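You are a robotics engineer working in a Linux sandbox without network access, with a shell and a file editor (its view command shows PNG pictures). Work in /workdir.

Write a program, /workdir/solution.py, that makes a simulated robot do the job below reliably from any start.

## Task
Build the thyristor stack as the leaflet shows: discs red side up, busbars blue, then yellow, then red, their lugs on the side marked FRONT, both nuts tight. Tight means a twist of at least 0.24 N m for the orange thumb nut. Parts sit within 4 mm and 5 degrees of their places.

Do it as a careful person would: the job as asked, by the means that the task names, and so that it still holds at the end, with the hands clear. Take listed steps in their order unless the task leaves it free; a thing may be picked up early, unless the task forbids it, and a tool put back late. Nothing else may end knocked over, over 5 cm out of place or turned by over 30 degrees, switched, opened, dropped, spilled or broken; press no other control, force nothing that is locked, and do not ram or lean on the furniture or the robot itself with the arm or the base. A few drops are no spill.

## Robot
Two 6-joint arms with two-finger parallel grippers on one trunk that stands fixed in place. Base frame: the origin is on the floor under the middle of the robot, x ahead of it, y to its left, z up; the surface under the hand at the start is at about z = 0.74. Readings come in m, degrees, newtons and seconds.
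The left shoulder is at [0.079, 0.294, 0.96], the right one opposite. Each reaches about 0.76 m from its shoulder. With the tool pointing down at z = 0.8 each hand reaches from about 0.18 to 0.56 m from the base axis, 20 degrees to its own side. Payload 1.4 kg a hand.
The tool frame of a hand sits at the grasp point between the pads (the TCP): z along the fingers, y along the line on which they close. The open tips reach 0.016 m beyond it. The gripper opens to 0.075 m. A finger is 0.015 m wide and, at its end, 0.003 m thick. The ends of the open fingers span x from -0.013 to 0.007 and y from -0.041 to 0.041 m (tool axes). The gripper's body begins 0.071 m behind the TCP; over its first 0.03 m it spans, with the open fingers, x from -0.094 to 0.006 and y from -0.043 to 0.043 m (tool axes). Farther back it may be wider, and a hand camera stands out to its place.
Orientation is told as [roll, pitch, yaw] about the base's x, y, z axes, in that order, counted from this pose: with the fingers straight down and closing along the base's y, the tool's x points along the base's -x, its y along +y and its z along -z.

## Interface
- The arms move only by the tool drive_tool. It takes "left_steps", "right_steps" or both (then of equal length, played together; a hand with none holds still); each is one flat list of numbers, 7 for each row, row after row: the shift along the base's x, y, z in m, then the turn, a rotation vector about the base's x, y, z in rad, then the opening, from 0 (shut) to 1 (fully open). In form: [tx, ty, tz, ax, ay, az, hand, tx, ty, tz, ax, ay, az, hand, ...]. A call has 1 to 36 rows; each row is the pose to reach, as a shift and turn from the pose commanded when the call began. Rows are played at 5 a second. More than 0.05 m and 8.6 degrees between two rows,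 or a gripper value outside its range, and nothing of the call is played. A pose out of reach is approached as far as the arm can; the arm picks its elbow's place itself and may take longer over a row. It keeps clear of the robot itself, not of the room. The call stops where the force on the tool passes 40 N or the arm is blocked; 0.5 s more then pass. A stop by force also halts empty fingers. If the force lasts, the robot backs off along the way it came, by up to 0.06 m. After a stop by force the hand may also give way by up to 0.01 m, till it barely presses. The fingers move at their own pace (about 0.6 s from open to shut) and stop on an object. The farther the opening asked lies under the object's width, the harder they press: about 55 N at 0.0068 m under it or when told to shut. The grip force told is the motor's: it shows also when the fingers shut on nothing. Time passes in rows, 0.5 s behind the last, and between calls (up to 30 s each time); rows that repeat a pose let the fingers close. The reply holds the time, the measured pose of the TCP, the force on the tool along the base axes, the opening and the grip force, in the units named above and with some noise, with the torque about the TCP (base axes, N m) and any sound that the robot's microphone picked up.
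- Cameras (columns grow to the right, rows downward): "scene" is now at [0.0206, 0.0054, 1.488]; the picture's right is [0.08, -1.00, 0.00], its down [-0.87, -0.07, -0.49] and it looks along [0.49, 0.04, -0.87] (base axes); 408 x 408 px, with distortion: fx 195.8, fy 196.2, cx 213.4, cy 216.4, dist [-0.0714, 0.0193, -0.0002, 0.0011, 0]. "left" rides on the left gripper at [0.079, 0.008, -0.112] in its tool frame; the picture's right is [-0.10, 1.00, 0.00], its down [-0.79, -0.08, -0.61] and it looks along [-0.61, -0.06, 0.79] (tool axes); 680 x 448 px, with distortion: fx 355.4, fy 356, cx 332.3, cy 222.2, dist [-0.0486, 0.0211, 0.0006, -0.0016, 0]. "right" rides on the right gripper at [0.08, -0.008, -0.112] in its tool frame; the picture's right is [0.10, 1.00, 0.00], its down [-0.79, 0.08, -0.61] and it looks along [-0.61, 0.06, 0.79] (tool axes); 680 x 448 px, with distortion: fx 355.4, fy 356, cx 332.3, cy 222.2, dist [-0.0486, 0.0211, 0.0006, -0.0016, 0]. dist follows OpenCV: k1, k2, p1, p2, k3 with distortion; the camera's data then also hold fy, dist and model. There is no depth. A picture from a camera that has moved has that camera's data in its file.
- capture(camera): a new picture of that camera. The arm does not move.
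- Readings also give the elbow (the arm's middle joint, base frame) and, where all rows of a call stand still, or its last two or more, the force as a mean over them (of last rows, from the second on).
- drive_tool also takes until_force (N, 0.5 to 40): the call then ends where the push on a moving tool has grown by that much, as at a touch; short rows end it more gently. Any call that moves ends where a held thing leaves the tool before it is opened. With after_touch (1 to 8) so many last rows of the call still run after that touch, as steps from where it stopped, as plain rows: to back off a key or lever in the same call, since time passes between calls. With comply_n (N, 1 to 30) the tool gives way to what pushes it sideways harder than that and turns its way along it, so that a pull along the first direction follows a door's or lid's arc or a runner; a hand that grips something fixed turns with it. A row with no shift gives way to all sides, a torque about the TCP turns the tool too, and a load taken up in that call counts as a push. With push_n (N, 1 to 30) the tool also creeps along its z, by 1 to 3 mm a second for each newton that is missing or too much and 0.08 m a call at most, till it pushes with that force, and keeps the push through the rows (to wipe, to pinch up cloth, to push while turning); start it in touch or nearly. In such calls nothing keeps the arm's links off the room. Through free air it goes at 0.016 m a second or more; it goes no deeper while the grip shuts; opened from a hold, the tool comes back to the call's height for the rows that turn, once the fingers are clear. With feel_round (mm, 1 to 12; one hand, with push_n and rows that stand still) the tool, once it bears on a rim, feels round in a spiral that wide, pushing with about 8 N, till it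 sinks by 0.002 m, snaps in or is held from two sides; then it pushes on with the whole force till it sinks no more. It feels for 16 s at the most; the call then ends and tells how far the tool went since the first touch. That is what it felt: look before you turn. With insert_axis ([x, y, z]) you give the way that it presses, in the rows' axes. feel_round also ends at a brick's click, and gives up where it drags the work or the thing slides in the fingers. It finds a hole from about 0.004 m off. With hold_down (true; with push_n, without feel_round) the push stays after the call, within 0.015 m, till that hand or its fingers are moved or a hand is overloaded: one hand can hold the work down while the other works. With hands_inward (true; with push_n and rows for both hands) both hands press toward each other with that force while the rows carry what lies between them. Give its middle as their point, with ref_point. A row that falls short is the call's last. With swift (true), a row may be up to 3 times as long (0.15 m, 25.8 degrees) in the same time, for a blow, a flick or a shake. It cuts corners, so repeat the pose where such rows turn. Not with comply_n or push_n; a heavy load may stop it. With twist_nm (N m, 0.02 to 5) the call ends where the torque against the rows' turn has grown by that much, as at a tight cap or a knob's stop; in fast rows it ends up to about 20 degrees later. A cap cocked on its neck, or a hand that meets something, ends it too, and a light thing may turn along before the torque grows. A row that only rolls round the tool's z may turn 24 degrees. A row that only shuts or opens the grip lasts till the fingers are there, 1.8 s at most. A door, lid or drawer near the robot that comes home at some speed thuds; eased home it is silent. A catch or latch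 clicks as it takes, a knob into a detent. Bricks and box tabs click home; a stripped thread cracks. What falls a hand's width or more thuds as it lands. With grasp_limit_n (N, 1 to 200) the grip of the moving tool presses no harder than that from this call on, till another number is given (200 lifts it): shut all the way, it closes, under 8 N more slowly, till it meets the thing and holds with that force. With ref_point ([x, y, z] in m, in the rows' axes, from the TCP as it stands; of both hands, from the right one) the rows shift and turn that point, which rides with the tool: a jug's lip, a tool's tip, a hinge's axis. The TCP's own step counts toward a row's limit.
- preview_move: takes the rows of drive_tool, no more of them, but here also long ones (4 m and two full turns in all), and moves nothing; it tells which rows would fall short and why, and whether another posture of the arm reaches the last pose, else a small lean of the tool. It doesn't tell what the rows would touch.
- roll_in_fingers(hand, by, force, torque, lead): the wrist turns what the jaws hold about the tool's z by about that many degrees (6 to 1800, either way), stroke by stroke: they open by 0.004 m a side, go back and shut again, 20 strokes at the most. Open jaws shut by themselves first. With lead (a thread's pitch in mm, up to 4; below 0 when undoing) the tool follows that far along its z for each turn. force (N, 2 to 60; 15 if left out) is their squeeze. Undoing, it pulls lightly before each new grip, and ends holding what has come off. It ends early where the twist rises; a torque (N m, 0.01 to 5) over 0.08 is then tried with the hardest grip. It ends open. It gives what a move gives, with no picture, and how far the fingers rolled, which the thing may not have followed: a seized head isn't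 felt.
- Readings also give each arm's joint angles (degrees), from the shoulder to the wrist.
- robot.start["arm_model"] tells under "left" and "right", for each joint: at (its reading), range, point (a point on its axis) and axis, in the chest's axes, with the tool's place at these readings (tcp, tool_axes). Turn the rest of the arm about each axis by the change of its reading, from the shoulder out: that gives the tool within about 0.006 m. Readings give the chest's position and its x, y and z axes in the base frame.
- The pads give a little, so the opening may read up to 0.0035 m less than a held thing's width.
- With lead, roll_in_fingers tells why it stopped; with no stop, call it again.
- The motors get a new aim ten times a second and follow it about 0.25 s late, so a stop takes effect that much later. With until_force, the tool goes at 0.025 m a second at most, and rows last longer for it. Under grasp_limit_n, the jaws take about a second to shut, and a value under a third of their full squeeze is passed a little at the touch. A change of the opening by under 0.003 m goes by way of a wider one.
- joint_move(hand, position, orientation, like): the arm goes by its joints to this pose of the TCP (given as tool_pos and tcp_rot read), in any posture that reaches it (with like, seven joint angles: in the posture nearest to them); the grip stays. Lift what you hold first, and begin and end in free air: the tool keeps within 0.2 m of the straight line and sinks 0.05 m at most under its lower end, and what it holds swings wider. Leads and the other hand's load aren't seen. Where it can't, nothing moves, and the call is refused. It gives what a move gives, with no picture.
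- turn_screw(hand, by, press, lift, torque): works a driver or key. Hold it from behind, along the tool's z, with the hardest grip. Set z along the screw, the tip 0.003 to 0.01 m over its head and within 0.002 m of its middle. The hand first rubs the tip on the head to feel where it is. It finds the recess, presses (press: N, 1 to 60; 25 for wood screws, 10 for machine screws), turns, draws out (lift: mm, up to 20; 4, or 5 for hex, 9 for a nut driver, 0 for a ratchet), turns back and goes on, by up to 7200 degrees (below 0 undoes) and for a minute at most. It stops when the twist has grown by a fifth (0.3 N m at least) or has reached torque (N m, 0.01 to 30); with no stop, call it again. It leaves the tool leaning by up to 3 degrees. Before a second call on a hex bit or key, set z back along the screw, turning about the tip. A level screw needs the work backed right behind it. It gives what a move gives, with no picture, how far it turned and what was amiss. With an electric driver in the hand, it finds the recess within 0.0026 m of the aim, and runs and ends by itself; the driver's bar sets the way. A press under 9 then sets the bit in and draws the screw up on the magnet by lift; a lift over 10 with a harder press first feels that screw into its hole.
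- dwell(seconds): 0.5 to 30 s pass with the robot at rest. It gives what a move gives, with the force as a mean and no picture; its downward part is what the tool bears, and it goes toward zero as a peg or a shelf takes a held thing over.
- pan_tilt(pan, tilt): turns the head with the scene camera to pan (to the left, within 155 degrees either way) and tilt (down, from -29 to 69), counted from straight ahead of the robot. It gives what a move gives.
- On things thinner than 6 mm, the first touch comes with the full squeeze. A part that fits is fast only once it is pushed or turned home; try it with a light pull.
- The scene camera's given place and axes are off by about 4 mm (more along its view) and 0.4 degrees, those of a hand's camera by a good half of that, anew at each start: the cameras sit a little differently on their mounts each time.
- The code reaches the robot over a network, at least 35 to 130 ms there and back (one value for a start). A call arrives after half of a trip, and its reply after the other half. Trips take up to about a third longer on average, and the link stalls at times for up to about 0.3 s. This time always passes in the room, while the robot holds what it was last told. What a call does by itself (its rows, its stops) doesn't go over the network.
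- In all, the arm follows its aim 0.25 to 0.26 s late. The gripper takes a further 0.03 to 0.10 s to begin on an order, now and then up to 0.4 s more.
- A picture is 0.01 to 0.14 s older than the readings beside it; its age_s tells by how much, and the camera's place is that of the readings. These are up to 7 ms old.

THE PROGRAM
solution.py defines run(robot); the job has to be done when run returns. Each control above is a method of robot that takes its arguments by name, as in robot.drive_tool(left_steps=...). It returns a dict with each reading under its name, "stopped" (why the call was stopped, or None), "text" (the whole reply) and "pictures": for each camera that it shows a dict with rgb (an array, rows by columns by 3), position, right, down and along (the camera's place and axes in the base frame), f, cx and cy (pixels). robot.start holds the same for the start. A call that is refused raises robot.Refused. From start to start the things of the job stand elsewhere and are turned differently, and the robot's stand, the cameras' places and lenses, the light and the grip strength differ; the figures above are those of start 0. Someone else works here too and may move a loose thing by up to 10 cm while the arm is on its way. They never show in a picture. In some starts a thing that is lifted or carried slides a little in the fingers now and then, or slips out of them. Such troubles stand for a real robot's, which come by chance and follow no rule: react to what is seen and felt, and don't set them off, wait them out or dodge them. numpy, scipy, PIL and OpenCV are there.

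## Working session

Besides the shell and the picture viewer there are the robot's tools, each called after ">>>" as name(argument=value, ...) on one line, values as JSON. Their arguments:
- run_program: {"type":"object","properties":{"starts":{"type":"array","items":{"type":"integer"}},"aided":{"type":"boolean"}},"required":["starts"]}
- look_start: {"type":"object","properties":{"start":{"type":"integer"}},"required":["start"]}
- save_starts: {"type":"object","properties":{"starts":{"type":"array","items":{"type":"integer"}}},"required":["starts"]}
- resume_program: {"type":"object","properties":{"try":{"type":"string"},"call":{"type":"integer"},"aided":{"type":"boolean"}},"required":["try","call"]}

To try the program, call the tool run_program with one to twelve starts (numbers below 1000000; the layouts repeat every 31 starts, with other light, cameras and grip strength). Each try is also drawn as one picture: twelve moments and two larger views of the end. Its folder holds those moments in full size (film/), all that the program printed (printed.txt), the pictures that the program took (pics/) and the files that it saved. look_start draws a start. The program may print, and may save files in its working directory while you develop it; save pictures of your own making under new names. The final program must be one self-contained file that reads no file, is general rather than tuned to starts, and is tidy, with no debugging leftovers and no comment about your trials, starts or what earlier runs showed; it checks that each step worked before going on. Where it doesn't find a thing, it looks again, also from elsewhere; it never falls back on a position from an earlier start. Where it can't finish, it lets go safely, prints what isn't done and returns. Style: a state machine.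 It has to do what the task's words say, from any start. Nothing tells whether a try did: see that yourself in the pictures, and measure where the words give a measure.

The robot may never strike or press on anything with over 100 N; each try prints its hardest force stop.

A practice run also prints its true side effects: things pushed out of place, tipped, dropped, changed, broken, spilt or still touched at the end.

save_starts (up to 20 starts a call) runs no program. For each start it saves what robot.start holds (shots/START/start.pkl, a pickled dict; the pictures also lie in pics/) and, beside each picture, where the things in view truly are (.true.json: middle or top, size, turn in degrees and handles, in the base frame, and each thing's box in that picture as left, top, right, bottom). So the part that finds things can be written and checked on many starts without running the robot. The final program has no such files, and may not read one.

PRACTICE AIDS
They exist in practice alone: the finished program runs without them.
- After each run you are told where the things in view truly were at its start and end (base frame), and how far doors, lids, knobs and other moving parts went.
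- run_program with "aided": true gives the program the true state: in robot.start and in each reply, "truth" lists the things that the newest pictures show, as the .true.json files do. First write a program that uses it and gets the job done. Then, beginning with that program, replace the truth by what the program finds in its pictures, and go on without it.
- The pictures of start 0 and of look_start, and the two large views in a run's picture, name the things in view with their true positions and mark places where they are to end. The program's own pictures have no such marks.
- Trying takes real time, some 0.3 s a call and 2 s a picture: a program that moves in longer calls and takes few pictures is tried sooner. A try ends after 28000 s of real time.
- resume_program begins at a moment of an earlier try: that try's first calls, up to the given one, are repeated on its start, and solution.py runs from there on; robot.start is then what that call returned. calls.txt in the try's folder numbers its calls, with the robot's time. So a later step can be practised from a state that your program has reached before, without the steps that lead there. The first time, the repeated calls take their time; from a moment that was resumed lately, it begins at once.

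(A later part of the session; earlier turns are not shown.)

```bash
cd /workdir; cat src/e_room.py src/f_arm.py src/g_eyes.py
```

```text
# ---------------------------------------------------------------- keeping clear of things

FAR, NOWHERE = 20 * MM, -9.0
TRUNK = np.eye(4), np.array([-0.3, -0.5, 0]), np.array([0.165, 0.5, 0.95])
HAND_BALLS = np.array([[0, 25, -5, 27], [0, -25, -5, 27], [-25, 25, -42, 40], [-25, -25, -42, 40], [-45, 0, -85, 68],
                       [-44, 0, -140, 38], [-44, 0, -180, 38], [87, 0, -122, 30], [35, 0, -125, 25]]) * MM
WRIST_BALLS = np.array([[74, 0, 0, 40], [74, 0, 45, 42], [74, 0, 78, 42], [25, 0, 38, 42]]) * MM
ARM_RADII = np.r_[WRIST_BALLS[:, 3], np.array([45, 45, 48, 50, 55]) * MM]
BALL_RADII = np.r_[HAND_BALLS[:, 3], ARM_RADII]


class Thing(Frame):
    """A shape at an uncertain place. One that is lost lies far below the spot where it was last known."""

    def __init__(self, belief, shape):
        super().__init__(belief, shift(0.45, 0, NOWHERE) @ turn(2, -np.pi / 2), np.zeros(6))
        self.shape, self.slack = shape, None

    def lost(self):
        return self.world()[2, 3] < 0

    def middle(self):
        return carry(self.world(), self.shape.middle[None])[0]

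    def free(self, sigma):
        """Errors of a pose, less the turn that a round thing does not show."""
        return np.diag(sigma * [1, 1, 1, 1, 1, self.shape.symmetry > 0])


def balls(frames):
    """Middles of the balls that cover a hand, its wrist and its forearm."""
    elbow, wrist = frames[..., 2:3, :3, 3], frames[..., 3:4, :3, 3]
    forearm = wrist + np.linspace(0, 1, 5)[:, None] * (elbow - wrist)
    return np.concatenate([carry(frames[..., 6, :, :], HAND_BALLS[:, :3]),
                           carry(frames[..., 3, :, :], WRIST_BALLS[:, :3]), forearm], -2)


def nearest(distance, T, things):
    """How near a body at each of the poses T comes to the things, up to FAR."""
    least = np.full(len(T), FAR)
    if things and len(T):
        clumps = np.concatenate([carry(thing.world(), thing.shape.clumps) for thing in things])
        V = inv(T)
        pose, clump = np.nonzero(distance(carry(V, clumps.mean(1))) < FAR + CLUMP)
        np.minimum.at(least, pose, distance(carry(V[pose], clumps[clump])).min(1, initial=FAR))
    return least


class Room:
    """The things, the mat that they lie on, and what stands round it."""

    def __init__(self, belief, shapes, shoulders):
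        self.belief, self.shoulders = belief, shoulders
        self.things = [Thing(belief, shape) for shape in shapes]
        self.mat, self.leaflet = Thing(belief, None), Thing(belief, leaflet_shape())
        self.patches, self.unseen, self.thought_away = np.zeros(0), np.zeros(0), []

    def others(self, *left_out):
        return [thing for thing in self.things if thing not in [*left_out, *self.thought_away] and not thing.lost()]

    def lost(self):
        return [thing for thing in self.things if thing.lost() and thing.parent is None]

    def lose(self, thing):
        self.belief.put(thing, shift(z=NOWHERE) @ thing.world(), np.zeros(6))
        self.search_anew()

    def search_anew(self):
        """Every patch of the bench near the arms is to be seen twice more."""
        half = self.mat.shape.corners.max(0) - 25 * MM
        points = carry(self.mat.T, np.stack(grid(*[spaced(-end, end, 0.05) for end in half[:2]], [0]), 1))
        card = moved_solids(self.leaflet.T, self.leaflet.shape.solids)
        self.patches = points[self.within_reach(points, 0.8) & ~hidden(self.shoulders.mean(0), points + 0.01 * EZ, card)]
        self.unseen = np.full(len(self.patches), 2)

    def within_reach(self, points, reach):
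        return norm(points[..., None, :2] - self.shoulders[:, :2]).min(-1) < reach

    def inside(self, points):
        """How far points lie within the edges of the bench."""
        return (self.mat.shape.corners.max(0) - abs(carry(inv(self.mat.T), points)))[..., :2].min(-1)

    def over_bench(self, points):
        """Distance of points from the bench top."""
        half = self.mat.shape.corners.max(0)[:2] + 8 * MM
        return box_distance(carry(inv(self.mat.T), points), np.r_[-half, -0.1], np.r_[half, 0])

    def holds_up(self, shape, T):
        """Whether a thing at the poses T lies well within the edges of the bench."""
        return self.inside(carry(T, shape.corners)).min(1) > 15 * MM

    def from_walls(self, points):
        slabs = [(thing.T @ T, low, high) for thing in (self.mat, self.leaflet) for T, low, high in thing.shape.slabs]
        return np.min([box_distance(carry(inv(T), points), low, high) for T, low, high in slabs + [TRUNK]], 0)

    def gap(self, arm, q, opening, things, tips=0.0):
        """Clearance of an arm in the postures q. Its fingertips may come nearer by tips."""
        frames = arm.hand.frames(q)
        T, links = frames[:, 6], balls(frames)[:, len(HAND_BALLS):]
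        fingers, body = (carry(T, points) for points in arm.gripper.corners(opening))
        gaps = [nearest(lambda points: arm.gripper.distance(points, opening, tips), T, things),
                self.over_bench(fingers).min(1) + 2 * tips, self.over_bench(body).min(1),
                self.from_walls(np.concatenate([fingers, body], 1)).min(1),
                (self.from_walls(links) - ARM_RADII).min(1)]
        for thing in things:
            if thing.shape.radius > 0.1:
                points = carry(thing.world(), thing.shape.clumps[::3, 0])
                gaps.append((norm(links[:, :, None] - points) - ARM_RADII[:, None]).min((1, 2)))
        return np.min(gaps, 0)

    def gap_of(self, shape, T, things):
        """Clearance of a thing at the poses T from other things and the walls."""
        return np.minimum(nearest(shape.field, T, things), self.from_walls(carry(T, shape.corners)).min(1))


def apart(own, other):
    """Clearance between the balls of one arm in many postures and those of the other in some."""
    gaps = norm(own[:, None, :, None] - other[None, :, None]) - BALL_RADII[:, None] - BALL_RADII
    return gaps.min((1, 2, 3))
# ---------------------------------------------------------------- driving an arm

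ROW_SHIFT, ROW_TURN, MOST_ROWS = 35 * MM, 6.5 * DEG, 36


def length(A, B):
    """The rows that it takes from A to B at full pace."""
    step = step_between(A, B)
    return np.maximum(norm(step[..., :3]) / ROW_SHIFT, norm(step[..., 3:]) / ROW_TURN)


def eased(A, B, pace):
    count = int(length(A, B) / pace) + 1
    return stepped(A, np.r_[np.arange(count) + 0.5, count][:, None] / count * step_between(A, B))


class Arm:
    """Commands are the wanted joint readings, plus a learnt trim, plus what friction and the load take away."""

    STIFFNESS = np.array([80, 80, 80, 10, 10, 10])
    FRICTION = np.array([0.1, 0.33, 0.3, 0.22, 0.18, 0.16]) * DEG

    def __init__(self, robot, belief, side):
        self.robot, self.side, self.sign = robot, side, 1 if side == 'left' else -1
        self.gripper = Gripper(self.sign)
        self.hand = Hand(belief, shift(*np.add(robot.start['chest position'], [0.06, 0.3 * self.sign, 0])))
        self.take(robot.start)
        self.mounts = [inv(self.reading) @ camera_pose(robot.start['pictures'][side])]
        self.eye = Frame(belief, self.mounts[0], spread(1.5, 3.5, 0.2, 0.2), self.hand)
        self.command, self.aim, self.trim, self.lead = self.reading, self.hand.q, np.zeros(6), np.zeros(6)
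        self.asked, self.force, self.load_point = self.opening, np.zeros(3), np.zeros((1, 3))
        self.held = self.partner = self.home = None
        self.picture, self.gripped = Picture(robot.start['pictures'][side]), 0.0

    def take(self, reply):
        self.reading = shift(*reply[self.side + '_tool_pos'])
        self.reading[:3, :3] = Rotation.from_euler('xyz', reply[self.side + '_tcp_rot'], degrees=True).as_matrix()
        self.reading = self.reading @ DOWN
        self.opening = reply[self.side + '_opening']
        self.hand.read(self.reading)

    def take_picture(self):
        data = self.robot.capture(camera=self.side)['pictures'][self.side]
        self.mounts.append(inv(self.reading) @ camera_pose(data))
        mount = stepped(self.mounts[0], np.median(step_between(self.mounts[0], np.array(self.mounts)), 0))
        self.hand.read(camera_pose(data) @ inv(mount))
        self.picture = Picture(data)
        return self.picture

    def dropped(self):
        return self.held and self.opening < self.gripped - min(8 * MM, 0.7 * self.gripped + 0.3 * MM)

    def aimed(self):
        return self.hand.frames(self.aim)[6]

    def balls(self):
        return balls(self.hand.frames(self.hand.q))[None]

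    def give(self, q, force):
        """How far each joint must be driven past its place to exert a force at the load point."""
        frames = chain(q)
        places, axes = joint_lines(frames)
        levers = np.cross(axes, carry(frames[..., 6, :, :], self.load_point) - places)
        return (levers * force[..., None, :]).sum(-1) / self.STIFFNESS

    def lead_on(self, change):
        self.lead = np.clip(self.lead + 1.5 * change, -self.FRICTION, self.FRICTION)
        return self.lead

    def play(self, joints, opening=None, force=None, **options):
        """Play joint readings as rows, while what the tool exerts goes over to a force. Tells of a stop."""
        change = 0 * self.force if force is None else force - self.force
        ramp = min(max(3, norm(change) / 0.8), len(joints))
        forces = self.force + np.minimum(np.arange(1, len(joints) + 1) / ramp, 1)[:, None] * change
        openings = np.broadcast_to(self.asked if opening is None else opening, len(joints))
        leads = [self.lead_on(change) for change in np.diff(np.vstack([self.aim, joints]), axis=0)]
        poses = self.hand.place @ chain(joints + self.trim + leads + self.give(joints, forces))[:, 6]
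        for part in np.array_split(np.arange(len(poses)), (len(poses) - 1) // MOST_ROWS + 1):
            rows = np.c_[step_between(self.command, poses[part]), np.clip(openings[part] / FULL_OPENING, 0, 1)]
            try:
                reply = self.robot.drive_tool(**{self.side + '_steps': rows.ravel().tolist()}, **options)
            except self.robot.Refused as refusal:
                raise Trouble(f'a move was refused ({refusal})')
            last = part[-1]
            self.command, self.aim, self.asked, self.force = poses[last], joints[last], openings[last], forces[last]
            self.take(reply)
            self.partner.take(reply)
            if reply['stopped']:
                self.command, self.aim = self.reading, self.hand.q
                self.trim, self.lead = -self.give(self.aim, self.force), np.zeros(6)
            if self.dropped():
                raise Trouble(f'the {self.held.shape.name} slipped out')
            if reply['stopped']:
                return reply['stopped']
            if any(key.startswith(self.side + ' hand out of reach') for key in reply):
                self.aim = self.hand.q
                self.command = self.hand.place @ chain(self.aim + self.trim + self.give(self.aim, self.force))[6]
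                raise Trouble(f'the {self.side} arm was held back')

    def follow(self, way, pace=1.0, **options):
        """Go through poses in straight lines."""
        poses = np.concatenate([eased(A, B, pace) for A, B in zip([self.aimed(), *way], way)])
        joints, ok = self.hand.joints(poses, 0.5 * DEG, 6 * DEG)
        if not ok[-1]:
            raise Trouble(f'the {self.side} arm does not reach that far')
        stop = self.play(joints, **options)
        if stop:
            raise Trouble(f'the {self.side} arm was stopped ({stop})')

    def correction(self, point):
        """The small change of the joints that does most to bring a point of the tool to where it is aimed."""
        frames = chain(self.aim)
        places, axes = joint_lines(frames)
        J = np.vstack([np.cross(axes, carry(frames[6], point[None]) - places).T, 50 * MM * axes.T])
        return np.linalg.solve(J.T @ J + (20 * MM) ** 2 * np.eye(6), J.T @ J @ (self.aim - self.hand.q))

    def settle(self, T, tolerance, points=PAD, tries=5):
        """Trim the commands, in free air, until some points of the tool are where T has them."""
        if length(self.aimed(), T) > 0.15:
            self.follow([T], 0.3)
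        q = self.hand.joints(T)[0]
        for _ in range(tries):
            miss = carry(self.hand.world(), points) - carry(T, points)
            if norm(miss * [1, 1, 0.6]).max() < tolerance:
                break
            change = self.correction(points.mean(0))
            self.lead_on(0.5 * change)
            self.trim = np.clip(self.trim + 0.6 * change, -5 * DEG, 5 * DEG)
            self.play(q[None])
        return norm(carry(self.hand.world(), points) - carry(T, points)).max()

    def fingers(self, opening, **options):
        self.play(self.aim[None], opening, **options)

    def exert(self, force):
        self.play(np.tile(self.aim, (int(norm(force - self.force) / 0.8) + 3, 1)), force=force)
# ---------------------------------------------------------------- finding things and keeping track of them

SIGHTING, ROUGH_SIGHTING = spread(0.2, 0.2, 0.2, 0.2), spread(2, 2, 0.6, 0.6)
CREEP, PUSH = spread(0.04, 0.03, 0.02, 0.03), spread(6, 2, 2, 5)


def convincing(fit, share=0.52, count=12):
    return fit.count >= count and fit.share > share and fit.surprise < 30


def rectangle(points):
    """The pose and the half sizes of the least rectangle round nearly all of some points on the bench."""
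    turns = turn(2, np.arange(0, 90, 0.5) * DEG)
    low, high = np.percentile(carry(inv(turns), points), [0.2, 99.8], axis=1)
    best = (high - low)[:, :2].prod(1).argmin()
    return turns[best] @ shift(*(low + high)[best] / 2), (high - low)[best, :2] / 2


class Eyes:
    def __init__(self, belief, room):
        self.belief, self.room, self.moved = belief, room, False

    def calibrate(self, arm, picture):
        """Learn how a camera sits on its hand from the open fingers."""
        fit = best_fit(picture, Fingers(arm.opening), inv(arm.eye.T), self.belief.doubt(arm.hand, arm.eye),
                       Fingers.solids)
        if convincing(fit):
            self.belief.learn(arm.hand, arm.eye, fit.weight, fit.pull, spread(0.15, 0.15, 0.1, 0.1))

    def find_mat(self, data):
        """Measure the mat in a picture of the head camera. Tells whether it is there."""
        picture, room = Picture(data), self.room
        patches = ndimage.label(ndimage.binary_opening(picture.labels == MAT, np.ones((2, 2))))[0]
        pixels = np.argwhere((patches > 0) & (np.bincount(patches.ravel())[patches] > 60))[:, ::-1]
        points = picture.onto(camera_pose(data), pixels, TABLE)
        points = points[room.within_reach(points, 1.3)]
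        if len(points) > 800:
            T, half = rectangle(points)
            room.mat.shape = mat_shape(half, carry(inv(T), room.shoulders))
            self.belief.put(room.mat, T, spread(10, 0, 0, 1.5))
        return len(points) > 800

    def find_leaflet(self, data):
        picture, room = Picture(data), self.room
        found = picture.candidates(room.leaflet.shape, np.eye(4), camera_pose(data), picture.labels,
                                   lambda points: room.inside(points) > -0.02, 55 * DEG)
        if found and found[0][0] > 0.7:
            self.belief.put(room.leaflet, found[0][1], spread(12, 0, 0, 2.5))
        return not room.leaflet.lost()

    def blockers(self, arm, things):
        """The solids that may hide something from an arm's camera, in its axes."""
        hands = [moved_solids(each.hand.world(), each.gripper.solids(each.opening, each is arm))
                 for each in (arm, arm.partner)]
        solids = np.concatenate(hands + [moved_solids(thing.world(), thing.shape.solids) for thing in things])
        return moved_solids(inv(arm.eye.world()), solids)

    def fit(self, arm, thing, slack=np.zeros((6, 1)), pinned=False):
        """Lay a thing onto the newest picture. If pinned, its place in the picture is known nearly."""
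        T = inv(arm.eye.world()) @ thing.world()
        doubt = self.belief.doubt(thing, arm.eye) + slack @ slack.T
        if pinned:
            sight = inv(T)[:3, 3] / norm(T[:3, 3])
            known = np.diag([0, 0, 0, 0, 0, (5 * DEG) ** -2])
            known[:3, :3] = (np.eye(3) - np.outer(sight, sight)) / (2 * MM + 0.12 * min(thing.shape.radius, 0.07)) ** 2
            doubt = np.linalg.solve(np.eye(6) + doubt @ known, doubt)
        return best_fit(arm.picture, thing.shape, T, doubt, self.blockers(arm, self.room.others(thing)))

    def accept(self, arm, thing, fit):
        self.belief.learn(thing, arm.eye, fit.weight, fit.pull, SIGHTING)

    def colours(self, arm, thing):
        """The colours that show where a thing should be, and those that it has there."""
        T, spots = inv(arm.eye.world()) @ thing.world(), thing.shape.spots
        points = carry(T, spots[:, :3])
        shown = ((spots[:, 3:6] @ T[:3, :3].T * points).sum(1) < -0.25 * norm(points)) & (spots[:, 6] != MAT)
        shown[shown] = arm.picture.shows(points[shown], self.blockers(arm, self.room.others(thing)))
        u, v = arm.picture.project(points[shown]).round().astype(int).T
        return arm.picture.labels[v, u], spots[shown, 6]

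    def gone(self, arm, thing):
        """Whether the bare mat shows where a thing should lie."""
        found = self.colours(arm, thing)[0] if thing.parent is None else []
        return len(found) >= 8 and (found == MAT).mean() > 0.65

    def find(self, arm, thing):
        """Look for a thing all over the newest picture, first by its colours and then by its edges."""
        room, eye, shape, before = self.room, arm.eye.world(), thing.shape, thing.T
        others = [other for other in room.others(thing) + [room.leaflet] if other.parent is not thing]
        labels = arm.picture.labels_without([carry(inv(eye) @ other.world(), hull)
                                             for other in others for hull in other.shape.hulls])

        def allowed(points):
            return (room.inside(points) > -0.03) & (norm(points - eye[:3, 3]) < 0.65)

        hands = self.blockers(arm, [])
        for rest, sigma in shape.rests:
            for likeness, T in arm.picture.candidates(shape, rest, eye, labels, allowed):
                if likeness > 0.68 and arm.picture.shows(carry(inv(eye) @ T, shape.spots[:, :3]), hands).mean() > 0.85:
                    thing.T = T @ shape.twins[np.trace(inv(before) @ T @ shape.twins, 0, 1, 2).argmax()]
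                    fit = self.fit(arm, thing, thing.free(sigma), pinned=True)
                    if convincing(fit, 0.6, 30):
                        self.belief.put(thing, thing.T, thing.free(sigma))
                        self.accept(arm, thing, fit)
                        self.moved = True
                        return True
        thing.T = before
        return False

    def look_closer(self, arm, thing):
        """Seek a thing that was not seen at first: in its place, near it, and anywhere."""
        first, gone = self.fit(arm, thing), self.gone(arm, thing)
        if convincing(first) and not gone:
            self.accept(arm, thing, first)
            return True
        slack = thing.free(PUSH if thing.parent is None else 0.1 * PUSH) if thing.slack is None else thing.slack
        fit = self.fit(arm, thing, slack)
        if convincing(fit, 0.68, 25) and not gone:
            self.belief.loosen(thing, slack)
            self.accept(arm, thing, fit)
            return True
        if thing.parent is None and (gone or first.share < 0.5 and first.count >= 30) and self.find(arm, thing):
            return True
        if gone:
            self.room.lose(thing)
        return False

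    def look(self, arm):
        """Take a picture and refine the belief. Gives the things that were seen."""
        picture, room = arm.take_picture(), self.room
        V = inv(arm.eye.world())
        shown = [thing for thing in room.others()
                 if picture.shows(carry(V @ thing.world(), thing.shape.corners), Fingers.solids).any()]
        shown.sort(key=lambda thing: np.trace(self.belief.doubt(thing, arm.eye)) / thing.shape.radius)
        seen, doubtful = [], []
        for thing in shown:
            self.belief.loosen(thing, CREEP if thing.slack is None else 0.08 * thing.slack)
            fit = self.fit(arm, thing)
            if convincing(fit) and not self.gone(arm, thing):
                self.accept(arm, thing, fit)
                seen.append(thing)
            elif fit.count >= 20:
                doubtful.append(thing)
        if seen or len(doubtful) < 2 or self.sure_of(arm):
            seen += [thing for thing in doubtful if self.look_closer(arm, thing)]
            seen += [thing for thing in room.lost() if self.find(arm, thing)]
        return seen

    def sure_of(self, arm):
        return np.trace(self.belief.doubt(arm.eye, self.room.things[0])[:3, :3]) < (6 * MM) ** 2

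    def mat_goes_on(self, arm, fit):
        """Whether the mat's colour shows beyond what was taken for its edges."""
        points = carry(fit.T, np.vstack([fit.edges[:, :3] * scale for scale in (1.025, 1.09)]))
        return sample(np.float32(arm.picture.labels == MAT), arm.picture.project(points)[None]).mean() > 0.08

    def look_round(self, arm):
        """Look, and also check the edges of the mat and the leaflet, and tick off the patches that show."""
        room = self.room
        if self.look(arm):
            for thing in (room.mat, room.leaflet):
                fit = None if thing.lost() else self.fit(arm, thing)
                if fit and convincing(fit, 0.6) and not (thing is room.mat and self.mat_goes_on(arm, fit)):
                    self.belief.learn(thing, arm.eye, fit.weight, fit.pull, ROUGH_SIGHTING)
        points = carry(inv(arm.eye.world()), room.patches + 0.025 * EZ)
        room.unseen -= arm.picture.shows(points, self.blockers(arm, room.others())) & (norm(points) < 0.55)

    def lettered(self, arm, points):
        """Whether there is print on some points of a face; None if they do not show."""
        points = carry(inv(arm.eye.world()), points)
        shown = arm.picture.shows(points, self.blockers(arm, self.room.others()))
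        if shown.mean() > 0.5:
            dark, light = np.percentile(sample(arm.picture.smooth, arm.picture.project(points[shown])[None])[0, :, 0],
                                        [15, 85])
            return light + 4 > 1.2 * (dark + 4)
```

```bash
cd /workdir; cat src/b_shapes.py; cat dev/mock.py
```

```text
# ---------------------------------------------------------------- the parts, drawn in mm

ROD_X, ROD_TOP = 42 * MM, 188 * MM
HOLES = np.array([[-ROD_X, 0, 0], [ROD_X, 0, 0]])
CLUMP = 15 * MM
PAD = np.array([[1, 0, 13]]) * MM
TIP = np.array([[-5, 0, 16], [6, 0, 16]]) * MM
LEANS = (0, 10, 20, 28, 35, 40, 44, 48, 52, 56)

# Two shades of each colour against the mat: the logarithms of red to green, of blue to green and of the brightness.
COLOURS = {'mat': [(0.0, 0.0, 0.1), (0.07, 0.0, -0.6)], 'black': [(0.3, 0.08, -0.2), (0.28, 0.11, -1.3)],
           'grey': [(0.3, 0.07, 0.3), (0.33, 0.04, 0.9)], 'slate': [(0.0, 0.26, 0.0), (0.03, 0.27, -0.8)],
           'blue': [(-0.1, 0.62, -0.3), (-0.4, 0.72, -0.8)], 'yellow': [(0.52, -1.0, 0.0), (0.52, -1.7, -0.6)],
           'red': [(1.0, -0.1, -0.3), (1.55, -0.1, -0.7)], 'orange': [(0.76, -0.6, 0.15), (0.88, -1.05, -0.2)],
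           'copper': [(0.72, -0.33, 0.5), (0.83, -0.42, -0.2)], 'brown': [(0.55, -0.05, -0.2), (0.7, -0.17, -0.6)],
           'brass': [(0.38, -0.45, 0.15), (0.35, -0.6, -0.4)], 'wood': [(0.52, -0.26, 0.45), (0.57, -0.31, 0.0)]}
MAT, BLACK = 0, 1


def around(count):
    a = (np.arange(count) + 0.5) * 2 * np.pi / count
    return np.c_[np.cos(a), np.sin(a), 0 * a]


def spaced(low, high, gap):
    return np.linspace(low, high, int(np.ceil((high - low) / gap)) + 1)


class Shape:
    """Edges and coloured spots to see a thing by; hulls and skin points to keep clear of it."""

    def __init__(self, name, height, symmetry, weight):
        self.name, self.height, self.symmetry, self.weight = name, height * MM, symmetry, weight
        self.edges, self.drums, self.spots, self.hulls, self.skin, self.grips = [], [], [], [], [], []
        self.slabs, self.rests = [], [(np.eye(4), spread(50, 0.2, 0.15, 40))]

    def edge(self, point, along, first, second, dark, outline_only):
        self.edges.append(np.r_[np.multiply(point, MM), along, first, second, dark, outline_only])

    def line(self, a, b, face, out, count):
        for point in np.linspace(a, b, count + 2)[1:-1]:
            self.edge(point, np.subtract(b, a) / norm(np.subtract(b, a)), face, out, 0 * EZ, False)

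    def circle(self, x, z, radius, up, out, count, outline_only=False, dark=0):
        for e in around(count):
            self.edge([x, 0, z] + radius * e, np.cross(EZ, e), up * EZ, out * e, dark * e, outline_only)

    def box(self, low, high, counts=(0, 0, 0), outline_only=False):
        ends, axes = np.array([low, high], float), np.eye(3)
        self.hulls.append(box_corners(low, high) * MM)
        points = np.stack(grid(*[spaced(a, b, 5) for a, b in zip(low, high)]), 1)
        self.skin.append(points[(points[:, None] == ends).any((1, 2))] * MM)
        for k, count in enumerate(counts):
            i, j = (k + 1) % 3, (k + 2) % 3
            for a, b, t in zip(*grid([0, 1], [0, 1], (np.arange(count) + 0.5) / max(count, 1))):
                point = np.zeros(3)
                point[[i, j, k]] = ends[a, i], ends[b, j], low[k] + t * (high[k] - low[k])
                self.edge(point, axes[k], axes[i] * (2 * a - 1), axes[j] * (2 * b - 1), 0 * EZ, outline_only)

    def drum(self, x, radius, low, high, sides=0, dark=0):
        rims = [[x, 0, z] + radius * around(12) for z in (low, high)]
        self.hulls.append(np.vstack(rims) * MM)
        self.skin += [([x, 0, z] + radius * around(int(radius * 1.3) + 2)) * MM for z in spaced(low, high, 5)]
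        self.skin += [([x, 0, high] + r * around(int(r) + 1)) * MM for r in spaced(0, radius, 6)]
        for t in (np.arange(sides) + 0.5) / max(sides, 1):
            self.drums.append([x * MM, 0, (low + t * (high - low)) * MM, radius * MM, dark])

    def ring(self, z):
        for radius, out in ((19.4, 1), (17.0, -1)):
            self.circle(0, z + 3, radius, 1, out, 18, True, -out)
            self.circle(0, z, radius, -1, out, 18, True, -out)
        self.skin.append((18.5 * around(24) + [0, 0, z + 3]) * MM)

    def holes(self, low, high, radius, dark):
        for x in (-42, 42):
            self.circle(x, high, radius, 1, -1, 10, not dark, -dark)
            self.circle(x, low, radius, -1, -1, 10, not dark, -dark)

    def paint(self, colour, points, normal=EZ):
        points = np.stack(grid(*points), 1) if isinstance(points, tuple) else points
        self.spots.append(np.c_[points * MM, np.broadcast_to(normal, points.shape),
                                np.full(len(points), list(COLOURS).index(colour))])

    def grip(self, width, x, y, low, heading, leans, cost=0.0):
        """Ways to pinch the thing on the upright line through (x, y), with the fingertips down to a height."""
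        for lean in leans:
            T = tool_axes(heading * DEG, lean * DEG)
            T[:3, 3] = np.array([x, y, 0]) * MM - carry(T, PAD)[0]
            T[2, 3] = low * MM - carry(T, TIP)[:, 2].min() + T[2, 3]
            self.grips.append((T, width * MM, cost + abs(lean) / 40))

    def finish(self):
        count = int(round(2 * np.pi / (self.symmetry or 10 * DEG)))
        self.twins = turn(2, np.arange(count) * 2 * np.pi / count)
        self.edges, self.drums = np.array(self.edges), np.array(self.drums).reshape(-1, 5)
        self.spots, self.corners = np.vstack(self.spots), np.vstack(self.hulls)
        self.solids = np.array([solid(hull) for hull in self.hulls])
        self.middle = (self.corners.min(0) + self.corners.max(0)) / 2
        self.radius = norm(self.corners - self.middle).max()
        return self

    @cached_property
    def field(self):
        return Field(self.hulls, 1.5 * MM)

    @cached_property
    def clumps(self):
        skin = np.vstack(self.skin)
        cells = np.unique(np.floor((skin - self.middle) / CLUMP + 0.5), axis=0, return_inverse=True)[1].ravel()
        clumps = [skin[cells == k] for k in range(cells.max() + 1)]
        return np.array([clump[np.linspace(0, len(clump) - 1, 16).round().astype(int)] for clump in clumps])

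    def outline(self, eye):
        """Edge points that face an eye: their places, their directions and their darker sides."""
        E = self.edges
        view = eye - E[:, :3]
        view /= norm(view)[:, None]
        a, b = (view * E[:, 6:9]).sum(1), (view * E[:, 9:12]).sum(1)
        sharp = np.where(E[:, 12:15].any(1), a > 0.15, (a > 0) | (b > 0))
        found = [E[np.where(E[:, 15] > 0, (a > 0) ^ (b > 0), sharp)][:, [0, 1, 2, 3, 4, 5, 12, 13, 14]]]
        centre, radius, dark = self.drums[:, :3], self.drums[:, 3:4], self.drums[:, 4:]
        toward = (eye - centre) * [1, 1, 0]
        cosine = np.minimum(radius / norm(toward)[:, None], 0.99)
        toward /= norm(toward)[:, None]
        for side in (1, -1):
            out = toward * cosine + side * np.cross(EZ, toward) * np.sqrt(1 - cosine ** 2)
            found.append(np.c_[centre + radius * out, 0 * out + EZ, out * dark])
        return np.vstack(found)


def mat_shape(half, viewers):
    """The mat on the bench. A side that none of the viewers stands before may have a wall."""
    s = Shape('mat', 0, 2 * np.pi, 0.0)
    s.hulls.append(box_corners(np.r_[-half, -0.04], np.r_[half, -0.01]))
    s.paint('mat', ([0], [0], [0]))
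    for k, angle in enumerate(np.arange(4) * np.pi / 2):
        side, out, along = turn(2, angle), half[k % 2], half[1 - k % 2]
        if (viewers @ side[:3, 0]).max() > out:
            s.line(*carry(side, np.array([[out, -along, 0], [out, along, 0]])) / MM, EZ, side[:3, 0], 40)
        else:
            s.slabs.append((side, np.array([out, -1.5, -1]), np.array([2, 1.5, 2])))
    return s.finish()


def leaflet_shape():
    s = Shape('leaflet', 265, 2 * np.pi, 0.0)
    face = shift(y=-96.5 * MM) @ turn(0, -20 * DEG)

    def on_face(across, up):
        return carry(face, np.stack(grid(across, [0], up), 1) * MM) / MM

    s.hulls.append(np.vstack([on_face([-210, 210], [0, 282]), [[-210, 96.5, 0], [210, 96.5, 0]]]) * MM)
    s.slabs.append((face, np.array([-0.21, 0, 0]), np.array([0.21, 0.1, 0.285])))
    s.line(*on_face([-210, 210], [0]), -face[:3, 1], -EZ, 30)
    for x in (-210, 210):
        s.line(*on_face([x], [0, 282]), -face[:3, 1], np.sign(x) * EX, 16)
    s.paint('grey', np.vstack([on_face(spaced(-200, 200, 20), [8, 60]), on_face([-202, 202], spaced(20, 120, 20))]))
    s.paint('mat', np.vstack([np.stack(grid(spaced(-200, 200, 20), [-106], [0]), 1),
                              np.stack(grid([-222, 222], spaced(-100, -60, 10), [0]), 1)]))
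    return s.finish()


def foot_shape():
    s = Shape('foot', 15.5, np.pi, 12.0)
    s.box((-65, -37.5, 0), (65, 37.5, 15.5), (12, 7, 1))
    s.ring(15.5)
    for x in (-42, 42):
        s.drum(x, 5.1, 15.5, 162, sides=20, dark=-1)
        s.drum(x, 3.8, 165, 187, sides=4)
        s.circle(x, 15.5, 5.1, -1, 1, 10, True, -1)
    s.paint('slate', (spaced(-59, 59, 17), [-31, -22, 22, 31], [15.5]))
    return s.finish()


def rest_shape():
    s = Shape('busbar rest', 10, np.pi, 1.0)
    for x in (-44, 44):
        s.box((x - 10, -125, 0), (x + 10, 125, 10), (2, 24, 0))
        s.paint('wood', ([x - 5, x + 5], spaced(-121, 121, 16), [10]))
        s.paint('mat', ([x - 5, x + 5], [-145, -137, 137, 145], [0]))
    for y in (-45, 45):
        s.box((-34, y - 6, 0), (34, y + 6, 4))
        s.paint('wood', (spaced(-24, 24, 12), [y], [4]))
    return s.finish()


def block_shape():
    s = Shape('cooling block', 22, np.pi, 2.5)
    s.box((-55, -28, 0), (55, 28, 22), (12, 7, 0))
    s.ring(22)
    s.holes(0, 22, 6.5, 1)
    s.paint('grey', (spaced(-50, 50, 20), [-23, 23], [22]))
    s.paint('grey', ([-50, -28, 0, 28, 50], [-10, 10], [22]))
    s.paint('grey', (spaced(-50, 50, 20), [-23, -11, 11, 23], [0]), -EZ)
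    for x in (-48, -42, -34, -24, -12, 0, 15, 30):
        s.grip(56, x, 0, 4, 0, (-20, -10) + LEANS, abs(x) / 15)
    return s.finish()


def insulator_shape():
    s = Shape('insulator', 18, 0, 0.4)
    s.drum(0, 20.9, 4.3, 13.5, sides=3)
    s.drum(0, 15.5, 0, 18)
    for up, body, boss in ((1, 13.5, 18), (-1, 4.3, 0)):
        s.circle(0, body, 20.8, up, 1, 24, up < 0)
        s.circle(0, boss, 15.5, up, 1, 20, up < 0)
        s.paint('brown', np.vstack([18 * around(10) + body * EZ, 8 * around(5) + boss * EZ]), up * EZ)
    s.paint('brown', 21 * around(10) + 9 * EZ, around(10))
    s.grip(42, 0, 0, 2.5, 0, (-20, -12) + LEANS[:-1])
    s.grip(42, 0, 0, 6, 0, (56, 61, 63))
    return s.finish()


def disc_shape():
    s = Shape('disc', 20, 0, 1.2)
    s.drum(0, 23.5, 6, 16, sides=3)
    s.drum(0, 25, 4, 6)
    s.drum(0, 15.5, 0, 20)
    s.circle(0, 16, 23.4, 1, 1, 24)
    s.circle(0, 4, 25, -1, 1, 24, True)
    s.paint('red', 20.5 * around(14) + 16 * EZ)
    for up, boss in ((1, 20), (-1, 0)):
        s.circle(0, boss, 15.5, up, 1, 20, up < 0)
        s.paint('grey', 9 * around(7) + boss * EZ, up * EZ)
    s.paint('grey', 20.5 * around(14) + 4 * EZ, -EZ)
    s.paint('grey', 23.5 * around(10) + 11 * EZ, around(10))
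    s.grip(50, 0, 0, 2.5, 0, (-20, -12) + LEANS + (60, 63, 66, 69))
    return s.finish()


def busbar_shape(colour, x):
    s = Shape(colour + ' busbar', 3, 2 * np.pi, 1.0)
    s.rests = [(shift(z=7 * MM), spread(50, 5, 7, 40))]
    s.box((-53.7, -14.4, 0), (53.7, 14.4, 3), (12, 4, 0), True)
    s.box((x - 9, -50, 0), (x + 9, -14.4, 3), (0, 4, 0), True)
    s.box((x - 9, -50, 0), (x + 9, -46.5, 24), (4, 0, 4), True)
    s.holes(0, 3, 7.1, 0)
    for z, up in ((3, EZ), (0, -EZ)):
        s.paint(colour, ([x - 5, x + 5], [-42, -36], [z]), up)
        s.paint('copper', (spaced(-49, 49, 14), [-10, 10], [z]), up)
        s.paint('copper', ([x], [-20, -26], [z]), up)
    for y, out in ((-50, -EY), (-46.5, EY)):
        s.paint(colour, ([x - 5, x + 5], [y], [6, 15]), out)
    for heading in (90, -90):
        s.grip(18, x, -48, 3, heading, LEANS)
    for heading in (0, 180):
        s.grip(3.5, x, -48.2, 7, heading, LEANS[:7], 1)
    return s.finish()


def bar_shape():
    s = Shape('clamp bar', 10, np.pi, 2.5)
    s.box((-58, -15, 0), (58, 15, 10), (12, 4, 1))
    s.holes(0, 10, 4.5, 1)
    for z, up in ((10, EZ), (0, -EZ)):
        s.paint('brass', (spaced(-53, 53, 12), [-10, 10], [z]), up)
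    for side in (-1, 1):
        s.paint('brass', (spaced(-50, 50, 25), [15 * side], [5]), side * EY)
    for x in (-50, -35, -20, 0, 20):
        s.grip(30, x, 0, 1.5, 0, (-20, -10) + LEANS, abs(x) / 15)
    return s.finish()


def nut_shape():
    s = Shape('thumb nut', 20, 0, 0.2)
    s.drum(0, 15.7, 6, 20, sides=4)
    s.drum(0, 8, 0, 6)
    s.circle(0, 20, 15.6, 1, 1, 24, True)
    s.circle(0, 6, 15.6, -1, 1, 24, True)
    s.circle(0, 20, 4.1, 1, -1, 8, False, -1)
    for z, up in ((20, EZ), (6, -EZ)):
        s.paint('orange', 12 * around(10) + z * EZ, up)
    s.paint('orange', 15 * around(10) + 13 * EZ, around(10))
    s.grip(31, 0, 0, 5, 0, LEANS)
    s.grip(31, 0, 0, 7, 0, (56, 60, 64))
    return s.finish()


# ---------------------------------------------------------------- the gripper, drawn in mm

FULL_OPENING = 0.075
FINGER_OUTLINE = np.array([[9.0, 16.6, -41.1], [7.2, 7.0, -13.5], [6.3, 2.7, 15.4], [5.0, 0.4, 15.9],
                           [-6.1, -0.1, 14.1], [-31.6, 0.6, -17.1]]) * MM
CAMERA_MIDDLE = np.array([0.087, 0, -0.122])


def slices(*rows):
    """A piece of a finger from its cuts: (z, far x, near x, thickness)."""
    return np.vstack([box_corners((far, 0, z), (near, thick, z)) for z, far, near, thick in rows]) * MM


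class Gripper:
    FINGER = [slices((16, -5, 6, 3), (-12, -30, 7, 7)), slices((-12, -30, 7, 7), (-38, -60, 8, 17)),
              slices((-38, -60, 8, 17), (-51, -95, 8, 19), (-58, -95, 8, 21), (-72, -95, 8, 25))]

    def __init__(self, side):
        camera = shift(*CAMERA_MIDDLE + 0.008 * side * EY) @ turn(2, 5.8 * side * DEG) @ turn(1, -38 * DEG)
        self.body = [box_corners((-94, -44, -101), (6, 44, -70)) * MM,
                     np.vstack([[-44, 0, z] + 33 * around(12) for z in (-101, -190)]) * MM,
                     carry(camera, box_corners((-13.5,) * 3, (13.5,) * 3) * MM),
                     carry(camera, box_corners((-5,) * 3, (5,) * 3) * MM)]
        self.body[3] = np.vstack([self.body[3], box_corners((-20, -5, -133), (-20, 5, -117)) * MM])
        self.finger_field, self.body_field = Field(self.FINGER, MM), Field(self.body, 2 * MM)
        self.finger_solids = np.array([solid(hull) for hull in self.FINGER])
        self.body_solids = np.array([solid(hull) for hull in self.body])

    def distance(self, points, opening, tips):
        """Distance of points from the gripper, with a discount on what lies at the fingertips."""
        folded = np.stack([points[..., 0], abs(points[..., 1]) - opening / 2, points[..., 2]], -1)
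        discount = tips * np.clip(points[..., 2] / TIP[0, 2], 0, 1)
        return np.minimum(self.finger_field(folded) + discount, self.body_field(points))

    def corners(self, opening):
        finger = np.unique(np.vstack(self.FINGER), axis=0) + opening / 2 * EY
        return np.vstack([finger, finger * [1, -1, 1]]), np.vstack(self.body[:3])

    def solids(self, opening, own_eye):
        finger = moved_solids(shift(y=opening / 2), self.finger_solids)
        out = np.concatenate([finger, finger * [1, -1, 1, 1], self.body_solids[:2 if own_eye else 4]])
        return out + [0, 0, 0, (1.5 if own_eye else 4) * MM]


# offline run of the planner with perfect execution:  mock.py start...
import sys,pickle,glob,subprocess,os
exec(open('/workdir/solution.py').read())
RESUME=None;VERBOSE=0;MAX_TROUBLES=3
class Robot:
    class Refused(Exception): pass
    def __init__(s,n):
        s.start=pickle.load(open(f'/workdir/shots/{n}/start.pkl','rb'));s.tr=merged_truth(n);s.state=dict(s.start)
        if n==12: s.tr.append(dict(name='stack foot',centre=[.544,-.021,.83],yaw=-135,tilt=0,foot_top_z=[.74,.9]))
    def capture(s,camera): return s.start
    def pan_tilt(s,**k): return dict(s.state,stopped=None)
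    def drive_tool(s,**kw): return dict(s.state,stopped=None)
ROWS=[0]
def _p(self,joints,opening=None,force=None,**o):
    JOB.robot.n+=1;ROWS[0]+=len(joints)
    assert self.hand.joints(self.hand.frames(joints)[:,6],0,5*DEG)[1].all(),'rows out of reach'
    self.aim=self.hand.q=joints[-1]
    if opening is not None:
        self.asked=self.opening=np.ravel(opening)[-1]
        m=JOB.move
        if self.asked==0 and m and m.arm is self and len(joints)==1 and hasattr(m,'grip') and length(self.aimed(),m.thing.world()@m.grip)<.2: self.opening=m.width
def play(self,joints,opening=None,force=None,**o):
    _p(self,joints,opening,force)
    if o.get('grasp_limit_n',200)<200 and self.asked==0: self.opening=.031
    if o.get('twist_nm',0)>.3: self.aim=self.hand.q=joints[2];return 'twist'
Arm.play=play
def look(self,arm):
    JOB.robot.n+=1;tr=JOB.robot.r.tr;V=inv(arm.eye.world())
    for t in list(tr):
        if truth_name(t) not in SHAPES: continue
        T=truth_pose(t);sh=SHAPES[truth_name(t)]
        p=carry(V@T,sh.spots[:,:3])
        if arm.picture.shows(p,self.blockers(arm,[])).mean()>.85 and norm(p).max()<.65:
            th=[x for x in self.room.lost() if x.shape.name==sh.name][0];self.belief.put(th,T,spread(1,1,1,1));tr[:]=[u for u in tr if u is not t]
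    return self.room.others()
Eyes.look=look
Eyes.lettered=lambda s,arm,points:True if arm.picture.shows(carry(inv(arm.eye.world()),points),s.blockers(arm,s.room.others())).mean()>.5 else None
def look_round(self,arm):
    self.look(arm);room=self.room;points = carry(inv(arm.eye.world()), room.patches + 0.025 * EZ)
    room.unseen -= arm.picture.shows(points, self.blockers(arm, room.others())) & (norm(points) < 0.55)
Eyes.look_round=look_round
_fl=Eyes.find_leaflet
def fl(self,data):
    if not _fl(self,data):
        F=truth_pose([t for t in JOB.robot.r.tr if t['name']=='stack foot'][0]);self.belief.put(self.room.leaflet,F@shift(0,.28,0),spread(1,1,1,1))
    return True
Eyes.find_leaflet=fl
save=lambda *a:0
COUNT={}
def log(job,*a):
    if a[0].isupper(): COUNT[a[0]]=COUNT.get(a[0],0)+1
    if a[0] in('TROUBLE','GIVE_UP') or len(sys.argv)==2 and a[0].isupper(): print(' ',*a,flush=True)
_route=Planner.route
def route(self,arm,goal,opening):
    try: return _route(self,arm,goal,opening)
    except Trouble:
        ends=np.array([arm.aimed(),goal]);B=inv(BENCH(JOB))
        print('   route fails: held',arm.held and arm.held.shape.name,'ends',(B@ends)[:,:3,3]*1e3,'gaps',self.gaps(arm,ends,opening)*1e3,'q',arm.hand.joints(ends)[0]/DEG,'apart',apart(balls(arm.hand.frames(arm.hand.joints(ends)[0])),arm.partner.balls())*1e3,'partner',(B@arm.partner.aimed())[:3,3]*1e3);raise
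Planner.route=route
for n in map(int,sys.argv[1:]):
    ROWS[0]=0;COUNT.clear();t0=time.time();print('start',n,flush=True);run(Robot(n));print('  calls',JOB.robot.n,'rows',ROWS[0],'stack',len(JOB.stack)-1,*['%s %d'%(k.lower(),COUNT.get(k,0)) for k in('SEARCH','HAUL','SET_ASIDE')],'%.0fs'%(time.time()-t0),flush=True)
```

```bash
cd /workdir; cat dev/hooks.py dev/build.py dev/ed.py
```

```text
# ======== development hooks
import pickle,io,os,time,glob,json,traceback
np.set_printoptions(precision=1,suppress=True,linewidth=220)
class Spy:
    def __init__(s,robot,n=0):
        s.r=robot;s.n=n;s.start=robot.start;s.Refused=robot.Refused;s.truth=[];s.last=None
    def __getattr__(s,name):
        f=getattr(s.r,name)
        def call(**kw):
            s.n+=1;r=f(**kw)
            if name=='capture': s.truth=r.get('truth') or []
            else: s.last=r
            for k in r:
                if 'out of reach' in k: log(JOB,'  !!',k,r[k])
            if r.get('stopped'): log(JOB,'  STOP',r['stopped'])
            t=r.get('text','')
            for key in('ound','hear','thud','click','crack'):
                i=t.find(key)
                if i>=0 and name!='capture': log(JOB,'  !!',t[max(0,i-10):i+70].replace('\n',' '));break
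            return r
        return call
LOGFILE=[]
def log(job,*a):
    line=' '.join(map(str,('#%d'%job.robot.n,*a)));LOGFILE.append(line+'\n')
    if a[0] in('TROUBLE','FINISH','GIVE_UP'): print(line,flush=True)
def BENCH(job): return job.foot.T if not job.foot.lost() else turn(2,-135*DEG)
JOB=None
def truth_err(job,thing):
    c=thing.middle() if 'busbar' in thing.shape.name else carry(thing.world(),np.array([[0,0,thing.shape.middle[2]]]))[0]
    ts=[t for t in job.robot.truth if truth_name(t)==thing.shape.name]
    if not ts: return ''
    t=min(ts,key=lambda t:norm(t['centre']-c));return 'true-est %s tilt %s'%((t['centre']-c)@BENCH(job)[:3,:3]*1e3,t['tilt'])+(' z %s yaw %s'%(t['foot_top_z'][0],t['yaw']) if 'nut' in t['name'] else '')
_look=Eyes.look
def look(self,arm):
    job=JOB;fits={};_fit=Eyes.fit
    def fit(s,a,thing,*k,**kw):
        fits[thing]=_fit(s,a,thing,*k,**kw);return fits[thing]
    lost=set(job.room.lost());Eyes.fit=fit;before=arm.hand.frames(arm.hand.q)[6];q=arm.hand.q
    try: seen=_look(self,arm)
    finally: Eyes.fit=_fit
    im=canvas(arm.picture)
    for f in fits.values():
        if f.count: draw_fit(im,arm.picture,f)
    cv2.imwrite('dbg_%03d.jpg'%job.robot.n,im[::-1,::-1],[1,85])
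    th=job.move.thing if job.move else None
    o=' '.join('%s!%.2f/%d/%.0f'%(t.shape.name[:4],f.share,f.count,f.surprise) for t,f in fits.items() if t not in seen and f.count>=20)
    x=''
    if th in fits: x='| %s %.2f/%d/%.0f %s'%(th.shape.name[:4],fits[th].share,fits[th].count,fits[th].surprise,truth_err(job,th))
    if th is not None and th.parent is job.move.arm.hand: x+=' inhand %s'%(step_between(np.eye(4),job.move.grip@th.T)*U)
    x+=''.join(' LOST '+t.shape.name for t in set(job.room.lost())-lost)
    log(job,' look',arm.side[0],'seen',len(seen),'innov %.1f'%(norm(arm.hand.frames(q)[6][:3,3]-before[:3,3])*1e3),o,x)
    return seen
Eyes.look=look
_find=Eyes.find
def find(self,arm,thing):
    a=thing.world();r=_find(self,arm,thing)
    if r: log(JOB,' found',thing.shape.name,'moved %.0f'%(norm((thing.world()-a)[:2,3])*1e3) if a[2,3]>0 else '',truth_err(JOB,thing))
    return r
Eyes.find=find
_lettered=Eyes.lettered
def lettered(self,arm,points):
    r=_lettered(self,arm,points);p=carry(inv(arm.eye.world()),points);shown=arm.picture.shows(p,self.blockers(arm,self.room.others()))
    if shown.any(): log(JOB,' lettered',r,'shown %.2f'%shown.mean(),np.percentile(sample(arm.picture.smooth,arm.picture.project(p[shown])[None])[0,:,0],[15,50,85]))
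    return r
Eyes.lettered=lettered
_look_round=Eyes.look_round
def look_round(self,arm):
    _look_round(self,arm);room=self.room;B=inv(BENCH(JOB));c=carry(B@room.mat.T,room.mat.shape.corners)[:,:2];L=B@room.leaflet.T
    log(JOB,' room mat',c.min(0)*1e3,c.max(0)*1e3,'leaflet',L[:3,3]*1e3,round(yaw_of(L)/DEG),'lost',[t.shape.name for t in room.lost()],'unseen',(room.unseen>0).sum())
Eyes.look_round=look_round
_settle=Arm.settle
def settle(self,T,tol,*a,**k):
    n=JOB.robot.n;m=_settle(self,T,tol,*a,**k)
    if VERBOSE: log(JOB,' settle',self.side[0],'%d calls miss %.1f'%(JOB.robot.n-n,m*1e3),'trim',self.trim/DEG)
    return m
Arm.settle=settle
_follow=Arm.follow
def follow(self,way,pace=1.0,**k):
    _follow(self,way,pace,**k)
    if VERBOSE: log(JOB,' follow',self.side[0],len(way),'miss',(self.hand.world()[:3,3]-way[-1][:3,3])@BENCH(JOB)[:3,:3]*1e3,'dq',(self.hand.q-self.aim)/DEG)
Arm.follow=follow
_play=Arm.play;PLAYS=[]
def play(self,joints,*a,**k):
    q0=self.hand.q;r=_play(self,joints,*a,**k)
    PLAYS.append(dict(n=JOB.robot.n,side=self.side,q0=q0,q=self.hand.q,aim=self.aim,cmd=unchain(inv(self.hand.place)@self.command),trim=self.trim,lead=self.lead,rows=len(joints),held=self.held and self.held.shape.name,give=self.give(self.aim,self.force),force=self.force,op=self.opening))
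    return r
Arm.play=play
_wiggle=Job.wiggle
def wiggle(self,arm,place,radius):
    a=(inv(place)@arm.held.world());_wiggle(self,arm,place,radius);b=(inv(place)@arm.held.world())
    log(self,' wiggle %.1f'%(radius*1e3),step_between(np.eye(4),a)*U,'->',step_between(np.eye(4),b)*U)
Job.wiggle=wiggle
_twist=Job.twist
def twist(self,turns,grip,torque,press=0.0):
    arm=self.move.arm;info=[];pl=arm.play
    def play(joints,*a,**k):
        r=pl(joints,*a,**k);L=self.robot.last
        if 'twist_nm' in k and L: info.append('lag %s F %s T %s op %.1f/%.0fN'%(step_between(arm.aimed(),arm.hand.world())*U,L[arm.side+'_ft_force'],L[arm.side+'_ft_torque'],arm.opening*1e3,L[arm.side+'_grip_force']))
        return r
    arm.play=play
    try: r=_twist(self,turns,grip,torque,press)
    finally: del arm.play
    log(self,' twist',grip,'z %.1f gap %.1f'%(self.move.thing.T[2,3]*1e3,self.over_bar(self.move.thing)*1e3),r and round(r/DEG,1),*info);return r
Job.twist=twist
def lean_of(g): return round(np.degrees(np.arctan2(g[:2,2]@-g[:2,0]/max(norm(g[:2,0]),1e-9),-g[2,2])))
def describe(job):
    m=job.move;B=inv(BENCH(job));f=lambda T:'%s/%.0f'%(((B@T)[:2,3]*1e3).round(),yaw_of(B@T)/DEG)
    if isinstance(m,Haul): return '%s %s cost %.1f from %s to %s joints %s'%(m.thing.shape.name,m.arm.side,m.cost,f(m.thing.world()),f(trailed(m.thing.world()@m.twin,m.way)),m.arm.hand.joints(m.thing.world()@m.twin@m.tool)[0]/DEG)
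    return '%s %s cost %.1f lean %d at %s w%.0f from %s to %s'%(m.thing.shape.name,m.arm.side,m.cost,lean_of(m.grip),(carry(m.grip,PAD)[0]*1e3).round(),m.width*1e3,f(m.thing.world()),'STACK tilt %.0f z %.0f'%(np.degrees(np.arccos(min(1,m.goal[2,2]))),(m.goal[2,3]-TABLE)*1e3) if m.final else f(m.goal))
def persistent(job):
    ids={id(job.robot):'robot'};objs={'robot':job.robot}
    for k,v in list(job.shapes.items())+[(a.side,a.gripper) for a in job.arms]+[(k,v) for k,v in globals().items() if isinstance(v,type) and v.__module__==Job.__module__]:
        ids[id(v)]=k;objs[k]=v
    return ids,objs
def save(job,state):
    ids,_=persistent(job)
    class P(pickle.Pickler):
        def persistent_id(s,o): return ids.get(id(o))
    pics=[a.picture for a in job.arms]
    for a in job.arms:
        p=Picture.__new__(Picture);p.__dict__={k:v for k,v in a.picture.__dict__.items() if np.size(v)<100};a.picture=p
    with open('ck_%03d_%s.pkl'%(job.robot.n,state.__name__),'wb') as f: P(f).dump((job.__dict__,state.__name__))
    for a,p in zip(job.arms,pics): a.picture=p
def load(robot,path):
    job=Job.__new__(Job);objs=dict(robot=robot,left=Gripper(1),right=Gripper(-1),**SHAPES)
    class Up(pickle.Unpickler):
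        def persistent_load(s,k): return objs[k] if k in objs else globals()[k]
    job.__dict__,name=Up(open(path,'rb')).load();return job,getattr(job,name)
def run(robot):
    global JOB,SHAPES
    SHAPES=all_shapes();t0=time.time()
    if RESUME:
        spy=Spy(robot,int(os.path.basename(RESUME).split('_')[1]));job,state=load(spy,RESUME)
    else:
        job=Job(Spy(robot));state=job.survey
    JOB=job;troubles=0
    if 'experiment' in globals(): state=experiment(job,state)
    while state:
        log(job,state.__name__.upper(),'%.0fs'%(time.time()-t0),describe(job) if state.__name__ in('fetch','haul') else '')
        if job.robot.n and hasattr(job,state.__name__): save(job,state)
        if state.__name__=='choose' and len(job.stack)>STOP_AT: break
        try: state=state()
        except Trouble as e:
            log(job,'TROUBLE',e);troubles+=1
            if troubles>MAX_TROUBLES: break
            state=job.react(e)
        except Exception:
            print(traceback.format_exc());break
    if PLAYS: pickle.dump(PLAYS,open('plays.pkl','wb'))
    if LOGFILE: open('log.txt','w').write(''.join(LOGFILE))
import sys,glob
# build.py [KEY=value ...] [extra.py]
opt=dict(RESUME='None',STOP_AT='99',VERBOSE='0',MAX_TROUBLES='6');extra=[]
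for a in sys.argv[1:]:
    if '=' in a: k,v=a.split('=',1);opt[k]=repr(glob.glob('/workdir/runs/%s*'%v)[0]) if k=='RESUME' else v
    else: extra.append(open(a).read())
src='\n\n'.join(open(f).read().strip('\n')+'\n' for f in sorted(glob.glob('/workdir/src/[a-y]_*.py')))
open('/workdir/solution.py','w').write(src+open('/workdir/dev/hooks.py').read()+open('/workdir/dev/dbg.py').read()+''.join('%s=%s\n'%kv for kv in opt.items())+'\n'.join(extra))
print(opt)
def sub(f,a,b,n=1):
    f=f if '/' in f else [x for x in __import__('glob').glob('/workdir/src/%s_*.py'%f)][0]
    s=open(f).read();assert s.count(a)>=1,(f,a);open(f,'w').write(s.replace(a,b) if n==0 else s.replace(a,b,n))
def cut(f,a,b,new):
    f=f if '/' in f else [x for x in __import__('glob').glob('/workdir/src/%s_*.py'%f)][0]
    s=open(f).read();i=s.index(a);j=s.index(b,i) if b else len(s);open(f,'w').write(s[:i]+new+s[j:])
```

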